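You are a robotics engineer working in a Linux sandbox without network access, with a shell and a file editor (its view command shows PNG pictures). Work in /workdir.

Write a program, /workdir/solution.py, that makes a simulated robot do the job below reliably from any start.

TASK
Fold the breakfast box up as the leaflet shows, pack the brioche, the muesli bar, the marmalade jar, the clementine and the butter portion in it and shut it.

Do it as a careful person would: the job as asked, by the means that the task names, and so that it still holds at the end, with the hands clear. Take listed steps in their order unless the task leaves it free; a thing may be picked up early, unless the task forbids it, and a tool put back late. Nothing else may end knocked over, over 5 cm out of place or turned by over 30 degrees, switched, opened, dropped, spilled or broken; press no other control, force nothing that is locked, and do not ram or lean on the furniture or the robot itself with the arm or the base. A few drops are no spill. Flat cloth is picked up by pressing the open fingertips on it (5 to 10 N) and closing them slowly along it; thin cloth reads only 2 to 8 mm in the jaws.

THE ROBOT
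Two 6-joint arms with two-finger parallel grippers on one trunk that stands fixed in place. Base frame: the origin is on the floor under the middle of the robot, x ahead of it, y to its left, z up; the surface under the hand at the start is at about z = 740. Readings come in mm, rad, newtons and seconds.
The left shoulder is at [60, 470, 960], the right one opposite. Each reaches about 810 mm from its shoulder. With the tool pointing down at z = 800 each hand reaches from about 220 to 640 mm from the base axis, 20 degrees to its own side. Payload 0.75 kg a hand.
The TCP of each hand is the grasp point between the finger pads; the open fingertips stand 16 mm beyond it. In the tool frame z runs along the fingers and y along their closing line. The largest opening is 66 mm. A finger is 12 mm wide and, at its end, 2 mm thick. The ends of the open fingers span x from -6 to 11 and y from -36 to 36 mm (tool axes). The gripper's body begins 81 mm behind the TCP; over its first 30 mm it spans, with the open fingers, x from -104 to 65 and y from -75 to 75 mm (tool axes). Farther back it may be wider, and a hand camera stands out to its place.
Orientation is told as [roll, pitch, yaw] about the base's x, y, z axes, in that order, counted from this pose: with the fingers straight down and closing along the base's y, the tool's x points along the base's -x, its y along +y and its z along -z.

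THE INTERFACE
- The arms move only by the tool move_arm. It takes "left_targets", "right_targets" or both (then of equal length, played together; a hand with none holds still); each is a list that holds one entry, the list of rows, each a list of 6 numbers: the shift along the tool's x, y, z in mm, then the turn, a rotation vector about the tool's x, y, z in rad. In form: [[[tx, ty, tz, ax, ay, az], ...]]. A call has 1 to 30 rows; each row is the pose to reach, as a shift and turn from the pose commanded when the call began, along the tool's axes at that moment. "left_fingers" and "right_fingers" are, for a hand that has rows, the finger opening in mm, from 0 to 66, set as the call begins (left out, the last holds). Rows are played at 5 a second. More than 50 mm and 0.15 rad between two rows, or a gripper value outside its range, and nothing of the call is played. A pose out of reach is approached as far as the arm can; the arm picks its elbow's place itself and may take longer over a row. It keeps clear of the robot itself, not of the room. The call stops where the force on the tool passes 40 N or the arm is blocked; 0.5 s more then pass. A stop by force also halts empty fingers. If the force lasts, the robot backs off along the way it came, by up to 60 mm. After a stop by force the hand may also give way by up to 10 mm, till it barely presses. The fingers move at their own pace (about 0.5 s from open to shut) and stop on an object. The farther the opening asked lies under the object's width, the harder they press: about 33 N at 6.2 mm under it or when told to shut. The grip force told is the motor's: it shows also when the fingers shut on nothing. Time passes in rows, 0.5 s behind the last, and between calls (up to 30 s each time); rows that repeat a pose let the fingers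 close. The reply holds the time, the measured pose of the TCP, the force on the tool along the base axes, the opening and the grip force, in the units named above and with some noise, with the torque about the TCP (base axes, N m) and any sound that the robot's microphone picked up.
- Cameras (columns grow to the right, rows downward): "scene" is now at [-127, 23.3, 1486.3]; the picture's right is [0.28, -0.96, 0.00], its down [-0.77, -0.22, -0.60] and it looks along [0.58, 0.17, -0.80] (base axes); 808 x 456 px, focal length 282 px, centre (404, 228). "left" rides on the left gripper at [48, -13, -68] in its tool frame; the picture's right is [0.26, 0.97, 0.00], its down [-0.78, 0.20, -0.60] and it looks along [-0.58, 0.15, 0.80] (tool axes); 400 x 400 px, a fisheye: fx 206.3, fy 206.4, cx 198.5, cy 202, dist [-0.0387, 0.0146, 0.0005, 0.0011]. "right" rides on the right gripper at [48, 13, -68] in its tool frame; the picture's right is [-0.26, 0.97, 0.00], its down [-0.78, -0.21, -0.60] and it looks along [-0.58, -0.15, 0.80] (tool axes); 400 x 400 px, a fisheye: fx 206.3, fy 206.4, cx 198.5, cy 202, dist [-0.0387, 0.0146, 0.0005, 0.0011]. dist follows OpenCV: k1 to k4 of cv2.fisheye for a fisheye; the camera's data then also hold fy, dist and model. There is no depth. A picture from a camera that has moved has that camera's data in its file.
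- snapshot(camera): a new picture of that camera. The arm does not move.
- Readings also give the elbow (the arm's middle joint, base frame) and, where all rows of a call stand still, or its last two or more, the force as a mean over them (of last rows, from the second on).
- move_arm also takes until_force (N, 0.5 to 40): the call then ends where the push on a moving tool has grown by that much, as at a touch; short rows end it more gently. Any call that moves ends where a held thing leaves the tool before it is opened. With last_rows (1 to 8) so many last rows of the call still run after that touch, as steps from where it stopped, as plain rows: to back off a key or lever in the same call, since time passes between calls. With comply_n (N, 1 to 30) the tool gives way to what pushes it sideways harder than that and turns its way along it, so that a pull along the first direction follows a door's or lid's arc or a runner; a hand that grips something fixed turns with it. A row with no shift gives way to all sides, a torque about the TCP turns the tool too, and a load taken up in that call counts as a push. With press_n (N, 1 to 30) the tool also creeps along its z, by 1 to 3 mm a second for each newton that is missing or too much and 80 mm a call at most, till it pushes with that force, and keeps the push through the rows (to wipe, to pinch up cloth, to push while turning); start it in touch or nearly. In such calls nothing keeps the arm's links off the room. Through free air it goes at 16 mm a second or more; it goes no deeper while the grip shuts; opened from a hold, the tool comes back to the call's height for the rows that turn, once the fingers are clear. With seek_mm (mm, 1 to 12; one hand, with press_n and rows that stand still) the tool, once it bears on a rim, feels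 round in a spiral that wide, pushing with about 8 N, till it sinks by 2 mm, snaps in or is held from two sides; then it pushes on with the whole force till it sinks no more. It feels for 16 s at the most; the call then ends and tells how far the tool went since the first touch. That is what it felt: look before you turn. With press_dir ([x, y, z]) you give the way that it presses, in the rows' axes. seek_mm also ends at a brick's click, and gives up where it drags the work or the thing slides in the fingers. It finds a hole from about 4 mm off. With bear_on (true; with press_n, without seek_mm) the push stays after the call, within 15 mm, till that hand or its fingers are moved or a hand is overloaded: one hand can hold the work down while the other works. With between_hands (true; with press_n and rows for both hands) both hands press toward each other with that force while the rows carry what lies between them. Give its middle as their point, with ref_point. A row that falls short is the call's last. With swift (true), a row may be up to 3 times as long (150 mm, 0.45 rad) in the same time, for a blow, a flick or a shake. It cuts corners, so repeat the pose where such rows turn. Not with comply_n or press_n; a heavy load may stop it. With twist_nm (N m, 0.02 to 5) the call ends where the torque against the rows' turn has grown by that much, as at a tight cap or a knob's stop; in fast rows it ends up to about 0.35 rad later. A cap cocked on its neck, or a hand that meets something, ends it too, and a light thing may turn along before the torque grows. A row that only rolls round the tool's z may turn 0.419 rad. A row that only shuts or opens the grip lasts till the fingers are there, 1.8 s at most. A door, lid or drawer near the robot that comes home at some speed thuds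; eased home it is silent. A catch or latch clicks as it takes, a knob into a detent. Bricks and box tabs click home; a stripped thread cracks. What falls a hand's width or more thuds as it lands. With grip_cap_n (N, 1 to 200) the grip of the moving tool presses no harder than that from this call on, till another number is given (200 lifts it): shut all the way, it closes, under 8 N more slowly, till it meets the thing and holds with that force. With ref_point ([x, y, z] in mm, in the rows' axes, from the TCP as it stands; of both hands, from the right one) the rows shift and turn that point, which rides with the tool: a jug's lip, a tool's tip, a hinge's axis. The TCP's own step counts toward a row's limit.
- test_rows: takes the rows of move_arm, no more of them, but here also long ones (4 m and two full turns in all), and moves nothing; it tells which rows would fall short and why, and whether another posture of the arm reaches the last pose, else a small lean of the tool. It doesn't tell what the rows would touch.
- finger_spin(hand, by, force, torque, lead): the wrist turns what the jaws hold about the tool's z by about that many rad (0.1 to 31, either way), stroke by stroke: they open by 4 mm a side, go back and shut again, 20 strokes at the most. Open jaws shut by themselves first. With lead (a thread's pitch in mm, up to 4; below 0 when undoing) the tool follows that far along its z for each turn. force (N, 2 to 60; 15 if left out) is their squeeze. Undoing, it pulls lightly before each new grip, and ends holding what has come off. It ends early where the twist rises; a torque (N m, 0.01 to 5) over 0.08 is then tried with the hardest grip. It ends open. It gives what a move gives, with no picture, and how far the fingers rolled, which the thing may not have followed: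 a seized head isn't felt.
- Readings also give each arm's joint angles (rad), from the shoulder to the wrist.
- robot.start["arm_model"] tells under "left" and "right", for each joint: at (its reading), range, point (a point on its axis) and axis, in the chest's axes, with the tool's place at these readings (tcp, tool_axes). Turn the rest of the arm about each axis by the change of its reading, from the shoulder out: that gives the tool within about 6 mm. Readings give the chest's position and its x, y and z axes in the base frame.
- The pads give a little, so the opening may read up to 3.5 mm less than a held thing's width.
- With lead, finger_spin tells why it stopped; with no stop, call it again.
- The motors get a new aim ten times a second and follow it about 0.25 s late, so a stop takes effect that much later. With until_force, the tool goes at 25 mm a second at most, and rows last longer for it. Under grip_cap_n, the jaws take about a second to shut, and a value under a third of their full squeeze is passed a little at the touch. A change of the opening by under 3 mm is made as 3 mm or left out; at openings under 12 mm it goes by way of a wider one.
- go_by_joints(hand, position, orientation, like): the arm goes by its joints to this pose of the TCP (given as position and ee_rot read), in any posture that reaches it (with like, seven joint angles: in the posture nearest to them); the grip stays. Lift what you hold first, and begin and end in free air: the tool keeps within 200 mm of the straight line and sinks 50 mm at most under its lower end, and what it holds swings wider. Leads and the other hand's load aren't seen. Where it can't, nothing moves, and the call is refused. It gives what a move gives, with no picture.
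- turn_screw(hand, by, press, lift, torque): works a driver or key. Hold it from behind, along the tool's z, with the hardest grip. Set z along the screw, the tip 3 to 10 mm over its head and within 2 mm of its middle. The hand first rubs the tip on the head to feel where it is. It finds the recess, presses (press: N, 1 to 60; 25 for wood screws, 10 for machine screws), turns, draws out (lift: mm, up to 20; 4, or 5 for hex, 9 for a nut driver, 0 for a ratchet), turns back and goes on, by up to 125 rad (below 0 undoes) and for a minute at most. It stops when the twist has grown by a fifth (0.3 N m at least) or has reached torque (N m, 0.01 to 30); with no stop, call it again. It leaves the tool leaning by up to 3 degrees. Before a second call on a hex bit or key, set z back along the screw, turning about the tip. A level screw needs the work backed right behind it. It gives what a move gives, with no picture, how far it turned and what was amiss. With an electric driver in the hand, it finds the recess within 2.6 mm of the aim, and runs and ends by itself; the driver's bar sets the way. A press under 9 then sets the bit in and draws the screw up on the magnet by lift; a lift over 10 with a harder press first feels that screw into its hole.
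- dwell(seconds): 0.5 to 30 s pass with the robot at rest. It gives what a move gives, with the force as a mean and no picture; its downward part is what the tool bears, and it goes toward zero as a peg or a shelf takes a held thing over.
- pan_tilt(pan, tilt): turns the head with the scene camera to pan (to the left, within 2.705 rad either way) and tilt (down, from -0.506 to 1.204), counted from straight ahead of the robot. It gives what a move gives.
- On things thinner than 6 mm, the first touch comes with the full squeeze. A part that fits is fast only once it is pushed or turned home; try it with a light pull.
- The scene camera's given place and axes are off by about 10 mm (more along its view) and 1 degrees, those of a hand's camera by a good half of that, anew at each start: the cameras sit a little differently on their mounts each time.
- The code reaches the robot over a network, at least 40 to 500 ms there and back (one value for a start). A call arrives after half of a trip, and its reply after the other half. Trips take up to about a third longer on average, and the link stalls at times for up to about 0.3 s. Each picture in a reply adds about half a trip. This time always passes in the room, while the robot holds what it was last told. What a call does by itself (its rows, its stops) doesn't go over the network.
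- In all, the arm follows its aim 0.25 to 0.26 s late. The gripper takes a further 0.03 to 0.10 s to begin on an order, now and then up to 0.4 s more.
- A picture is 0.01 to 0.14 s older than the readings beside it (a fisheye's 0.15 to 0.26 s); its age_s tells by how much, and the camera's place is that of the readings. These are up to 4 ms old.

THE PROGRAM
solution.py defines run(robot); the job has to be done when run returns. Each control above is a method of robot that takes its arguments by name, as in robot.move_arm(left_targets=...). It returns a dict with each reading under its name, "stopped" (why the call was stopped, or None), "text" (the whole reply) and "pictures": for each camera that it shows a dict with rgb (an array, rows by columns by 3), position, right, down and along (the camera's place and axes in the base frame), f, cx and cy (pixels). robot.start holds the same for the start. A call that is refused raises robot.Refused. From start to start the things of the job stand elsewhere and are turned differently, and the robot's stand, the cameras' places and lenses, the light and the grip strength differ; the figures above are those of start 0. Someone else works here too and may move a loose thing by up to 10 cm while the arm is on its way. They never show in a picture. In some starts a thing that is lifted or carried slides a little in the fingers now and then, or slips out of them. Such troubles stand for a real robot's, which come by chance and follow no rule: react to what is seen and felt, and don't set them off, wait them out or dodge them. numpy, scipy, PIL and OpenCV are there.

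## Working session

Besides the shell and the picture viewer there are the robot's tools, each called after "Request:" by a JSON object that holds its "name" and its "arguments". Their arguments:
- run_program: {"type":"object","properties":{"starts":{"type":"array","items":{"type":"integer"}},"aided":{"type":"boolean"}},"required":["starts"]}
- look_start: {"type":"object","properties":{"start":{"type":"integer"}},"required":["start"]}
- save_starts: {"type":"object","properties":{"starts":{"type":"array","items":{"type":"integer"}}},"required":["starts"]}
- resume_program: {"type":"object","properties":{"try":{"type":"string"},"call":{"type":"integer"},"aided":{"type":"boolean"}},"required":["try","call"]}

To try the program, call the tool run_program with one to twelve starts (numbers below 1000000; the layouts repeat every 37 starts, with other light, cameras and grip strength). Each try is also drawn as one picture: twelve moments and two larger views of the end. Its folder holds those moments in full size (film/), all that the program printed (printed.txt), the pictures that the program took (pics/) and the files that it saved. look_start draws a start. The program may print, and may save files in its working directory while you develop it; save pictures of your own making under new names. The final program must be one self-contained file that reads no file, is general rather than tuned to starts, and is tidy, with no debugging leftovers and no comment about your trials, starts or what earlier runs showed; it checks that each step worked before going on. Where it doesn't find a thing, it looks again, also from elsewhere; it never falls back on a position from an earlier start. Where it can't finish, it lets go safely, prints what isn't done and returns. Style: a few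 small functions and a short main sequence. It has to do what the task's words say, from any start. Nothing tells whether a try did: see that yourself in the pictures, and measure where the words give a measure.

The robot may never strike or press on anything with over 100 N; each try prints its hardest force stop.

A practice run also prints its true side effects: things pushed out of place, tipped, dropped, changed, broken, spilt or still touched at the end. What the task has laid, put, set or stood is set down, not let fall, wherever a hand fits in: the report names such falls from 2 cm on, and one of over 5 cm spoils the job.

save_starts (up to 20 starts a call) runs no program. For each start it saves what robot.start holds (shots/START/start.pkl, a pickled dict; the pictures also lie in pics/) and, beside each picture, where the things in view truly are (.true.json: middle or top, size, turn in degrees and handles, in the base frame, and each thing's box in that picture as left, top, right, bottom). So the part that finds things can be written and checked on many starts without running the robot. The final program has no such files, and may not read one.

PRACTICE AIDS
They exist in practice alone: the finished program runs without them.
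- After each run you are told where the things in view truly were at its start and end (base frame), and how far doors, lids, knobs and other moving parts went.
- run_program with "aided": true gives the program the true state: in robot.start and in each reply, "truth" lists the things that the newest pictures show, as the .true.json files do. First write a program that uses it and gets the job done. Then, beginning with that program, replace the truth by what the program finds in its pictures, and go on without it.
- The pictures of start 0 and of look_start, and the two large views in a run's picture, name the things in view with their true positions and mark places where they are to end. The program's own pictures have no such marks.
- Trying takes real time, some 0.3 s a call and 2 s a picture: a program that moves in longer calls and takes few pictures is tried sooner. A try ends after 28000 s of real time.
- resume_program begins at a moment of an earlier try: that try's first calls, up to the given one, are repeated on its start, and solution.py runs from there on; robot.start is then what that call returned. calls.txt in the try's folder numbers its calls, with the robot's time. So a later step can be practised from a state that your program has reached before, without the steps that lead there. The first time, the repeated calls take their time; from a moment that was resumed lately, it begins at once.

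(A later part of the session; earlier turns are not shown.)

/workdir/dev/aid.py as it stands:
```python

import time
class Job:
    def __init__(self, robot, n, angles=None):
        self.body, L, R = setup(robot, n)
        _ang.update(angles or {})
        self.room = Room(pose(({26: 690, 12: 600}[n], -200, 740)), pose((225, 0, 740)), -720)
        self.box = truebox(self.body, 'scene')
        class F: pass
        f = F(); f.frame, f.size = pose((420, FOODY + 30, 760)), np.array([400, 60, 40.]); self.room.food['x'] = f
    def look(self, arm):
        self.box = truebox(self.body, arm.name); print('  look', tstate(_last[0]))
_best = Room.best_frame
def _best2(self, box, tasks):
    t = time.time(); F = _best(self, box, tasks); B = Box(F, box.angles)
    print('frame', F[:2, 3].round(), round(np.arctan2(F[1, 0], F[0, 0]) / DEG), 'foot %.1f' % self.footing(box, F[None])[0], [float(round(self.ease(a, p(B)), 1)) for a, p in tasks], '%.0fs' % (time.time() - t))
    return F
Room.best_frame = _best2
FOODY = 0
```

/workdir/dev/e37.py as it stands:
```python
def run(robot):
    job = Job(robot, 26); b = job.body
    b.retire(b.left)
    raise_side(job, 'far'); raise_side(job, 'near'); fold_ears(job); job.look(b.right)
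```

```bash
cd /workdir; cat mk; wc -l dev/p*.py dev/aid.py dev/dbg.py dev/e37.py dev/f1.py; cat dev/p1_arm.py
```

```text
#!/bin/sh
cd /workdir; cat dev/p1_arm.py dev/p2_box.py dev/p3_room.py dev/p5_fold.py dev/dbg.py dev/aid.py "$@" > solution.py
  275 dev/p1_arm.py
   69 dev/p2_box.py
   57 dev/p3_room.py
  177 dev/p5_fold.py
   20 dev/plan0.py
   19 dev/aid.py
   55 dev/dbg.py
    4 dev/e37.py
   65 dev/f1.py
  741 total
import cv2
import numpy as np
from scipy.optimize import least_squares
from scipy.spatial.transform import Rotation

# ---------------------------------------------------------------- geometry (mm, rad)

UP = np.array([0.0, 0.0, 1.0])
DEG = np.pi / 180


class Trouble(Exception):
    """A step that cannot be completed."""


def unit(v):
    v = np.asarray(v, float)
    return v / (np.linalg.norm(v, axis=-1, keepdims=True) + 1e-12)


def rx(a):
    c, s = np.cos(a), np.sin(a)
    return np.array([[1, 0, 0], [0, c, -s], [0, s, c]])


def ry(a):
    c, s = np.cos(a), np.sin(a)
    return np.array([[c, 0, s], [0, 1, 0], [-s, 0, c]])


def rz(a):
    c, s = np.cos(a), np.sin(a)
    return np.array([[c, -s, 0], [s, c, 0], [0, 0, 1]])


def pose(p=(0, 0, 0), R=np.eye(3)):
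    T = np.eye(4)
    T[:3, :3], T[:3, 3] = R, p
    return T


def inv(T):
    return pose(-T[:3, :3].T @ T[:3, 3], T[:3, :3].T)


def apply(T, points):
    return np.asarray(points, float) @ T[:3, :3].T + T[:3, 3]


def turn(point, axis, angle):
    """The rigid motion that turns about a line."""
    R = cv2.Rodrigues(unit(axis) * angle)[0]
    return pose(point - R @ point, R)


def nudge(d):
    """A small rigid motion: a shift, and a turn given as mm at 200 mm."""
    return pose(d[:3], cv2.Rodrigues(np.asarray(d[3:6], float) / 200)[0])


def rotvec(R):
    return Rotation.from_matrix(R).as_rotvec()


def blend(A, B, t):
    R = A[:3, :3] @ cv2.Rodrigues(rotvec(A[:3, :3].T @ B[:3, :3]) * t)[0]
    return pose(A[:3, 3] + (B[:3, 3] - A[:3, 3]) * t, R)


def raised(T, dz):
    return pose((0, 0, dz)) @ T


# ---------------------------------------------------------------- arms

DOWN = np.diag([-1.0, 1.0, -1.0])
TIP = pose((4, 0, 16))                  # all hand poses are of the point between the fingertips
FLIPS = np.eye(4), np.diag([-1.0, -1.0, 1.0, 1.0])      # a hand works the same either way round
UPPER_ARM, FOREARM, WRIST, CRANK = 305.9, 300.0, 199.8, 0.196
Q_LOW = np.array([-3.05, -1.81, 0.30, -3.05, 0.12, -3.05])
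Q_HIGH = np.array([3.05, 1.2217, 3.10, 3.05, 2.199, 3.05])
STIFFNESS = np.array([64.0, 265.0, 227.0, 70.0, 30.0, 10.0])     # of the joints, N m/rad


def drawn_up(q):
    return np.array([q[0], 0.04, 1.44, 0.0, 1.66, q[5]])


def backed(T, distance):
    return T @ pose((0, 0, -distance))


class Arm:
    """One arm: its kinematics, its calibration and what it was last told."""

    def __init__(self, name, start):
        self.name, self.side = name, 1 if name == "right" else -1
        self.shoulder = np.array([60.0, -470.0 * self.side, 960.0])
        self.offsets = np.zeros(6)
        self.read(start)
        self.resync()

    def read(self, reply):
        R = Rotation.from_euler("xyz", reply[self.name + "_ee_rot"]).as_matrix() @ DOWN
        self.reading = pose(reply[self.name + "_position"], R)
        self.q = self.joints(self.reading)
        self.opening = reply[self.name + "_opening"]
        self.force = np.array(reply[self.name + "_contact_force"])

    def resync(self):
        """Takes the measured pose as the commanded one, as the robot does after a stop."""
        self.told, self.goal, self.checks = self.reading, self.q, 0
        self.heading, self.strain = np.zeros(6), np.zeros(6)

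    def observe(self):
        """Corrects the record of the commanded pose by where the arm came to rest in free air."""
        self.checks += 1
        self.told = blend(self.told, self.forward(self.q + self.lead(self.goal)), max(0.15, 1 / (self.checks + 0.2)))

    def forward(self, q):
        waist = rz(self.side * q[0])
        fore = waist @ ry(q[1] + q[2])
        R = fore @ rz(self.side * q[3]) @ ry(q[4]) @ rz(self.side * q[5])
        elbow = self.shoulder + (waist @ ry(q[1] + CRANK))[:, 2] * UPPER_ARM
        return pose(elbow + fore[:, 2] * FOREARM + R[:, 2] * WRIST, R)

    def joints(self, T):
        """The joint angles for a pose of the TCP, or for a stack of poses."""
        w = T[..., :3, 3] - T[..., :3, 2] * WRIST - self.shoulder
        waist = np.arctan2(w[..., 1], w[..., 0])
        bend = np.arccos(np.clip(((w * w).sum(-1) - UPPER_ARM ** 2 - FOREARM ** 2) / (2 * UPPER_ARM * FOREARM), -1, 1))
        lift = np.arctan2(np.hypot(w[..., 0], w[..., 1]), w[..., 2])
        lift -= np.arctan2(FOREARM * np.sin(bend), UPPER_ARM + FOREARM * np.cos(bend))
        level = (T[..., 0, :3] + 1j * T[..., 1, :3]) * np.exp(-1j * waist)[..., None]
        steep = (T[..., 2, :3] + 1j * level.real) * np.exp(-1j * (lift + bend))[..., None]
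        return np.stack([self.side * waist, lift - CRANK, bend + CRANK,
                         self.side * np.arctan2(level.imag[..., 2], steep.imag[..., 2]),
                         np.arccos(np.clip(steep.real[..., 2], -1, 1)),
                         self.side * np.arctan2(steep.real[..., 1], -steep.real[..., 0])], -1)

    def tip_at(self, q):
        return self.forward(q + self.offsets) @ TIP

    def joints_for(self, tip):
        return self.joints(tip @ inv(TIP)) - self.offsets

    def slack(self, tip):
        """How far the nearest joint is from its end in this pose."""
        q = self.joints_for(tip)
        return np.minimum(q - Q_LOW, Q_HIGH - q).min(-1)

    @property
    def tip(self):
        return self.tip_at(self.q)

    @property
    def aim(self):
        return self.tip_at(self.goal)

    def lead(self, q):
        """How far the joints trail their aim through friction and weight, on their present heading."""
        elbow = UPPER_ARM * np.sin(q[1] + CRANK)
        hand = np.linalg.norm((apply(self.forward(q), (0, 0, -WRIST / 2)) - self.shoulder)[:2])
        load = (elbow + hand) / 1000 - 0.7
        friction = np.array([1.8, 14 + 14.4 * load, 6.6, 3.4, 3.2, 3.0])
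        sag = np.array([0, -7.2 - 21.8 * load, 9.5 - 0.047 * (hand - elbow), 0, 0, 0])
        return (friction * self.heading + sag) / 1000

    def strain_for(self, q, force):
        """How far the soft joints must be aimed beyond q for the fingertips to exert this force."""
        here = self.tip_at(q)[:3, 3]
        return np.array([(self.tip_at(q + d)[:3, 3] - here) @ force for d in np.eye(6) / 1000]) / STIFFNESS

    def legs(self, path, step):
        """For each leg of a path of poses or (pose, force) pairs: the rows that it needs, its poses, its strains."""
        last, strain = self.aim, self.strain
        for point in path:
            T, force = point if isinstance(point, tuple) else (point, np.zeros(3))
            more = self.strain_for(self.joints_for(T), force) - strain
            span = max(np.linalg.norm(T[:3, 3] - last[:3, 3]) / step, np.abs(more).max() / 0.04,
                       np.linalg.norm(rotvec(last[:3, :3].T @ T[:3, :3])) / min(0.1, step / 80))
            yield max(1, int(np.ceil(span))), last, T, strain, more
            last, strain = T, strain + more

    def leg_steps(self, n, start, end, strain, more):
        return [(self.joints_for(blend(start, end, t)), strain + more * t) for t in np.arange(1, n + 1) / n]

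    def steps(self, path, step):
        return [s for leg in self.legs(path, step) for s in self.leg_steps(*leg)]

    def swing(self, postures):
        """Steps that turn all joints evenly from the present aim through these joint angles."""
        out = []
        for start, end in zip([self.goal, *postures], postures):
            poses = [self.forward(q) for q in np.linspace(start, end, 21)]
            hops = [inv(A) @ B for A, B in zip(poses, poses[1:])]
            pace = max(max(np.linalg.norm(D[:3, 3]) / 34, np.linalg.norm(rotvec(D[:3, :3])) / 0.115) for D in hops)
            out += [(q, np.zeros(6)) for q in np.linspace(start, end, 2 + int(20 * pace))[1:]]
        return out

    def rows(self, steps):
        """Rows of move_arm for these steps, each leading by the joints' friction."""
        base, rows = inv(self.told), []
        for q, strain in steps:
            self.heading = np.clip(self.heading + 500 * (q + strain - self.goal - self.strain), -1, 1)
            self.goal, self.strain, self.told = q, strain, self.forward(q + strain + self.lead(q))
            D = base @ self.told
            rows.append([float(x) for x in (*D[:3, 3], *rotvec(D[:3, :3]))])
        return rows


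class Body:
    """The robot: both arms and the cameras."""

    def __init__(self, robot):
        self.robot, self.reply = robot, robot.start
        self.left, self.right = Arm("left", robot.start), Arm("right", robot.start)

    def take(self, reply):
        self.reply = reply
        self.left.read(reply)
        self.right.read(reply)

    def play(self, steps, fingers=None, free=False, **options):
        """Plays lists of steps, one for each moving arm. Tells whether they ran to their end."""
        count = max(len(s) for s in steps.values())
        for first in range(0, count, 30):
            call = dict(options)
            for arm, s in steps.items():
                call[arm.name + "_targets"] = [arm.rows((s + s[-1:] * (count - len(s)))[first:first + 30])]
                if fingers is not None:
                    call[arm.name + "_fingers"] = float(fingers)
            self.take(self.robot.move_arm(**call))
            short = [arm for arm in steps if arm.name + " hand out of reach" in self.reply["text"]]
            if self.reply["stopped"] or short:
                for arm in steps:
                    arm.resync()
                return False
        if free:
            for arm in steps:
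                arm.observe()
        return True

    def move(self, arm, path, step=30, fingers=None, **options):
        return self.play({arm: arm.steps(path, step)}, fingers, **options)

    def together(self, paths, step=30, fingers=None, **options):
        """Moves both arms in step through paths of equal length."""
        steps = {arm: [] for arm in paths}
        for legs in zip(*(arm.legs(path, step) for arm, path in paths.items())):
            for arm, leg in zip(paths, legs):
                steps[arm] += arm.leg_steps(max(other[0] for other in legs), *leg[1:])
        return self.play(steps, fingers, **options)

    def travel(self, arm, T, fingers=None):
        """Takes a hand to a pose by way of a drawn-up posture that clears everything on the table."""
        q = arm.joints_for(T)
        return self.play({arm: arm.swing([drawn_up(arm.goal), drawn_up(q), q])}, fingers, True, grip_cap_n=200)

    def retire(self, arm):
        """Draws an arm up and turns it out of the way."""
        aside = drawn_up(np.r_[0.15, arm.goal[1:]])
        return self.play({arm: arm.swing([drawn_up(arm.goal), aside])}, free=True)

    def grip(self, arm, opening, force=200, rows=3):
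        return self.play({arm: [(arm.goal, arm.strain)] * rows}, opening, grip_cap_n=force)

    def picture(self, camera):
        return self.robot.snapshot(camera=camera)["pictures"][camera]


def reaching(arm, p, tilt):
    """A hand at p that points away from its shoulder by this many degrees and closes level."""
    d = np.asarray(p) - arm.shoulder
    return pose(p, rz(np.arctan2(d[1], d[0])) @ ry(-tilt * DEG) @ DOWN)
```

```bash
cd /workdir; cat dev/p2_box.py dev/p3_room.py dev/p5_fold.py
```

```text
# ---------------------------------------------------------------- the box
# Its frame lies on the table under the middle of the floor: y points to the front wall, x to the far side.

TABLE, CARD = 740.0, 3.0


def mirrored(half):
    return half + [(-x, y) for x, y in half[::-1]]


PANELS = {      # name: parent, a point of the crease, the way that the panel runs from it, outline
    "floor": (None, (0, 0), (1, 0), mirrored([(101.5, -96.6), (101.5, 96.6)])),
    "front": ("floor", (0, 96.6), (0, 1), mirrored([(101.5, 96.6), (101.5, 154.6)])),
    "top": ("front", (0, 154.6), (0, 1), mirrored([(98.7, 154.6), (98.7, 161.5)])),
    "inner": ("top", (0, 161.5), (0, 1), mirrored([(98.7, 161.5), (95.9, 217.7), (73.7, 217.7), (73.7, 220.7),
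                                                   (40.5, 220.7), (40.5, 217.7)])),
    "back": ("floor", (0, -96.6), (0, -1), mirrored([(101.5, -154.6), (101.5, -96.6)])),
    "lid": ("back", (0, -154.6), (0, -1), mirrored([(97, -337.6), (97, -154.6)])),
    "flap": ("lid", (0, -337.6), (0, -1), mirrored([(80.5, -387.8), (92.5, -337.6)])),
}
for _side, _x in (("far", 1), ("near", -1)):
    PANELS[_side] = ("floor", (101.5 * _x, 0), (_x, 0),
                     [(x * _x, y) for x, y in ((101.5, -93.2), (159.6, -93.2), (159.6, 93.2), (101.5, 93.2))])
    PANELS[_side + " wing"] = ("lid", (97 * _x, -246), (_x, 0), [(x * _x, y) for x, y in (
        (97, -331.6), (147, -311.7), (147, -216.2), (135, -192.3), (118, -169.7), (97, -159.3))])
    for _end, _y in ((" front ear", 1), (" back ear", -1)):
        PANELS[_side + _end] = (_side, (101.5 * _x, 93.2 * _y), (0, _y), [(x * _x, y * _y) for x, y in (
            (104, 93.2), (157.7, 93.2), (157.7, 133.2), (147.6, 153.3), (104, 153.3))])


class Box:
    """Where the box lies and how far each of its creases is bent, in degrees."""

    def __init__(self, frame, angles=None):
        self.frame, self.angles = frame, dict(angles or dict.fromkeys(PANELS, 0.0))

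    def placed(self, name):
        """The motion that takes a panel from the drawing of the blank to its place."""
        parent, point, way, _ = PANELS[name]
        if parent is None:
            return self.frame
        return self.placed(parent) @ turn(np.array([*point, CARD / 2]), (way[1], -way[0], 0), self.angles[name] * DEG)

    def folded(self, angles):
        return Box(self.frame, {**self.angles, **angles})

    def outline(self, name, z=CARD / 2):
        return apply(self.placed(name), [(x, y, z) for x, y in PANELS[name][3]])

    def crease(self, name):
        """The frame of a panel's crease: y along it, x the way of the unbent panel, z out of its inner face."""
        parent, point, way, _ = PANELS[name]
        return self.placed(parent) @ pose((*point, CARD / 2), rz(np.arctan2(way[1], way[0])))


def gripping(x, y, heading):
    """A hand that holds a panel by its faces, in its crease's frame, with the fingers pointing this way (degrees)."""
    return pose((x, y, 0), rz(heading * DEG) @ np.array([[0, 0, 1], [1, 0, 0], [0, 1, 0]]))


def bent(angle):
    return pose(R=ry(-angle * DEG))


def across(p, lean=0.0, tilt=0.0, flip=1):
    """A hand in a crease's frame that closes across the crease, leaning away from it and tilted along it."""
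    return pose(p, ry(lean * DEG) @ rx(tilt * DEG) @ rz(-flip * 90 * DEG) @ DOWN)


# ---------------------------------------------------------------- room to work in

HAND = np.array([(x, y, z, 1) for xs, w, zs in (((-32, 24), 75, (-86, -112)), ((-108,), 22, (-101, -151)),
                                                ((61,), 28, (-72, -110)), ((-35, 35), 35, (-240,)))
                 for x in xs for y in (-w, w) for z in zs], float).T
LEAFLET_WIDTH, LEAFLET_HEIGHT, LEAFLET_SLOPE = 420.0, 265.0, 0.364


class Room:
    """What stands round the box: the leaflet, the table's near edge, the wall on the right and the food."""

    def __init__(self, leaflet, edge, wall):
        self.leaflet, self.edge, self.wall, self.food = leaflet, edge, wall, {}

    def gap(self, points):
        x, y, z = np.moveaxis(apply(inv(self.leaflet), points), -1, 0)
        leaflet = np.maximum(np.maximum(LEAFLET_SLOPE * z - x, np.abs(y) - LEAFLET_WIDTH / 2), z - LEAFLET_HEIGHT)
        return np.minimum(leaflet, points[..., 1] - self.wall)

    def eases(self, arm, path):
        """For each way round of the hand: 1 or more if the path is comfortable, under 0 if it can't be done."""
        out = []
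        for flip in FLIPS:
            points = np.swapaxes((path @ flip)[..., :3, :] @ HAND, -1, -2)
            platform = np.maximum(points[..., 0] - 180, points[..., 2] - 836)
            gap = np.minimum(np.minimum(self.gap(points) - 5, platform), 20 * (points[..., 2] - TABLE - CARD))
            out.append(np.minimum(arm.slack(path @ flip) / 0.16, gap.min(-1) / 15).min(-1))
        return np.array(out)

    def ease(self, arm, path):
        return self.eases(arm, path).max(0)

    def footing(self, box, frames):
        """Like ease, for the box lying at each of these frames."""
        model = Box(np.eye(4), box.angles)
        rim = np.concatenate([np.linspace(P, np.roll(P, 1, 0), 3, endpoint=False).reshape(-1, 3)
                              for P in map(model.outline, PANELS)])
        points = rim @ np.swapaxes(frames[:, :3, :3], 1, 2) + frames[:, None, :3, 3]
        score = np.minimum((self.gap(points).min(1) - 8) / 15, apply(inv(self.edge), points[:, :12])[..., 0].min(1) / 30)
        for food in self.food.values():
            gap = (np.abs(apply(inv(food.frame), points)) - food.size / 2).max(-1).min(1)
            score = np.minimum(score, 0.6 + gap / 100)
        return score

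    def best_frame(self, box, tasks):
        """Where the box should lie for these pairs of an arm and a plan."""
        frames = np.array([box.frame] + [pose((x, y, TABLE), rz(a * DEG)) for x in range(320, 521, 15)
                                         for y in range(-340, 61, 20) for a in range(-42, 29, 7)])
        score = np.minimum(self.footing(box, frames), 1)
        for arm, plan in tasks:
            alive = score > min(score.max() - 0.5, 0)
            paths = frames[alive, None] @ plan(Box(np.eye(4), box.angles))
            score[alive] = np.minimum(score[alive], self.ease(arm, paths))
        way = np.linalg.norm((frames - box.frame)[:, :2] * (200, 0, 0, 1), axis=(1, 2))
        return frames[np.argmax(score - way / 1500 - 0.2 * (way > 0))]


# ---------------------------------------------------------------- plans: paths of a hand, given the box

def outward(name):
    """The signs of x and y in the part of the blank where this panel's crease lies."""
    return np.sign(PANELS[name][1])


def turning(box, name, hand, angles):
    return np.array([box.crease(name) @ bent(a) @ hand for a in angles])


def plan_lift_ear(ear):
    """One fingertip stands at the ear's crease, the other takes its end by the edge, and the hand rolls."""
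    x, y = outward(ear)
    return lambda box: turning(box, ear, across((28, -25 * x * y, 0.5), 3), np.r_[-1:3.5:0.35, 4:53:4])


def plan_raise_side(ear):
    """The lifted ear, taken across its width, is the lever that raises its side wall."""
    side, (x, y) = PANELS[ear][0], outward(ear)

    def plan(box):
        middle = apply(bent(box.angles[side]), (29.4, 0, 10))[0]
        return turning(box, side, across((middle, 123 * x * y, 5.5)), range(0, 57, 4))
    return plan


def plan_fold(name, hand, start, end):
    return lambda box: turning(box, name, hand, np.linspace(box.angles[name] if start is None else start, end, 25))


def plan_hold(name, hand):
    return lambda box: turning(box, name, hand, [box.angles[name]])


def plan_side(side):
    return plan_fold(side, gripping(39, -30, 180), 88, 143)


def plan_ear(ear):
    x, y = outward(ear)
    return plan_fold(ear, gripping(34, -40 * x * y, 90 * x * y), None, 132)


# ---------------------------------------------------------------- handling the box

def arrive(job, arm, plan, opening, back=60, flip=None):
    """Brings a hand before the start of a plan, looks at the box from there and gives the path as it then is."""
    if flip is None:
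        flip = FLIPS[np.argmax(job.room.eases(arm, plan(job.box)))]
    job.body.travel(arm, backed(plan(job.box)[0] @ flip, back), opening)
    job.look(arm)
    return plan(job.box) @ flip


def take_panel(job, arm, plan, flip=None):
    """Grips a panel by its faces at the start of a plan and gives the path."""
    for _ in range(3):
        path = arrive(job, arm, plan, 32, flip=flip)
        job.body.move(arm, [backed(path[0], 30), path[0]], 12)
        job.body.grip(arm, 0, rows=1)
        if 1.0 < arm.opening < 14:
            return path
        let_go(job, arm)
    raise Trouble("the fingers find no card")


def let_go(job, arm, opening=26, back=60):
    job.body.move(arm, [arm.aim, arm.aim, backed(arm.aim, back)], 15, opening, grip_cap_n=200)


def place_box(job, tasks, handles):
    """Moves the box, by the best of these handles, to where the arms can do these tasks."""
    body, arm = job.body, job.body.right
    for _ in range(3):
        motion = job.room.best_frame(job.box, tasks + [(arm, handles[0][0])]) @ inv(job.box.frame)
        if np.allclose(motion, np.eye(4)):
            return
        eases = [job.room.eases(arm, np.array([blend(T, motion @ T, t) for t in np.linspace(0, 1, 12)]))
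                 for T in (plan(job.box)[0] for plan, _ in handles)]
        best = np.argmax([min(e.max(), 1) for e in eases])
        plan, take = handles[best]
        goal = motion @ job.box.frame
        hand = take(job, arm, plan, FLIPS[np.argmax(eases[best])])[0]
        body.move(arm, [raised(hand, 2), raised(goal @ inv(job.box.frame) @ hand, 2)], 10)
        job.box.frame = goal
        let_go(job, arm, min(66, arm.opening + 22))
        job.look(arm)


def lift_ear(job, ear):
    body, arm = job.body, job.body.right
    for attempt in range(5):
        path = arrive(job, arm, plan_lift_ear(ear), 66)
        landing = pose(job.box.crease(ear)[:3, 0] * 4) @ path[0]
        body.move(arm, [raised(landing, 10)], free=True)
        body.move(arm, [landing, (landing, -4 * UP)], 4)
        path = raised(path, np.clip(arm.tip[2, 3] - landing[2, 3], -3, 4))
        press = -(12 + attempt % 2 * 3) * UP
        body.move(arm, [(T, press) for T in path[:13]], 4, 57, grip_cap_n=5)
        body.move(arm, [(T, press * min(1, 1.9 - i / 8)) for i, T in enumerate(path[13:])], 6, 30, grip_cap_n=5)
        job.box.angles[ear] = 24 if arm.opening > 40 else 3
        body.robot.dwell(seconds=2)
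        body.move(arm, [raised(path[-1], z) for z in (6, 8, 10)] + [raised(path[-5], 60)], 15, 66, grip_cap_n=200)
        job.look(arm)
        if job.box.angles[ear] > 16:
            return
    raise Trouble(f"the {ear} doesn't come off the table")


def take_ear(job, arm, plan, flip=None):
    """Grips a lifted ear across its width at the start of a plan and gives the path."""
    for _ in range(3):
        path = arrive(job, arm, plan, 66, 70, flip)
        job.body.move(arm, [backed(path[0], 45), path[0]], 10)
        job.body.grip(arm, 30, 14, rows=4)
        if arm.opening > 36:
            return path
        let_go(job, arm, 66)
    raise Trouble("the fingers find no ear")


def overfold(job, arm, name, path, start, end, force=0.0, seconds=5):
    """Bends a held panel along the path, holds it there till the crease has set, and lets it spring back."""
    normals = turning(job.box, name, np.eye(4), np.linspace(start, end, len(path)))[:, :3, 2]
    forces = force * np.clip(np.linspace(-1.5, 1, len(path)), 0, 1)[:, None] * normals
    job.body.move(arm, list(zip(path, forces)), 10)
    job.body.robot.dwell(seconds=seconds)
    job.box.angles[name] = rest = 0.62 * (end - 9)
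    job.body.move(arm, list(path[max(0, round((rest - start) / (end - start) * (len(path) - 1))):][::-1]), 10)


def raise_side(job, side):
    body, arm = job.body, job.body.right
    ear = {"far": "far back ear", "near": "near front ear"}[side]
    tasks = [(arm, plan_lift_ear(ear)), (arm, plan_raise_side(ear)), (arm, plan_side(side))]
    if side == "near":
        place_box(job, tasks, side_handles("far"))
    lift_ear(job, ear)
    if side == "far":
        place_box(job, tasks[1:], [(plan_raise_side(ear), take_ear)])
    for _ in range(4):
        path = take_ear(job, arm, plan_raise_side(ear))
        body.move(arm, [(T, -3 * UP) for T in path], 6)
        body.robot.dwell(seconds=3)
        job.box.angles[side] = 0.62 * (job.box.angles[side] + 47)
        body.move(arm, [backed(path[-1], 3)] * 3 + [backed(path[-4], 45), backed(path[4], 80)], 12, 66, grip_cap_n=200)
        job.look(arm)
        if job.box.angles[side] > 42:
            break
    path = arrive(job, arm, plan_side(side), 44)
    start = pose(job.box.crease(side)[:3, :3] @ (28, 0, -15)) @ path[0]
    body.move(arm, [backed(start, 40), start], 12)
    body.move(arm, [blend(start, path[0], t) for t in np.linspace(0, 1, 7)], 12, 0, grip_cap_n=10)
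    body.grip(arm, 0, rows=1); rp(body, 'shut', arm)
    body.move(arm, [arm.aim] * 2, fingers=12); job.box.angles[side] = 70; job.look(arm)
    path = plan_side(side)(job.box) @ max(FLIPS, key=lambda f: (plan_side(side)(job.box)[0] @ f)[:3, 0] @ arm.aim[:3, 0])
    body.move(arm, [path[0]] * 3, fingers=0)
    overfold(job, arm, side, path, 88, 143, 13)
    let_go(job, arm)
    job.look(arm)


def side_handles(*sides):
    return [(plan_hold(side, gripping(38, 0, 180)), take_panel) for side in sides]


def fold_ears(job):
    arm = job.body.right
    ears = [name for name in PANELS if name.endswith("ear")]
    place_box(job, [(arm, plan_ear(ear)) for ear in ears], side_handles("near", "far"))
    for ear in ears:
        path = take_panel(job, arm, plan_ear(ear))
        overfold(job, arm, ear, path, job.box.angles[ear], 132, seconds=4)
        let_go(job, arm)
```

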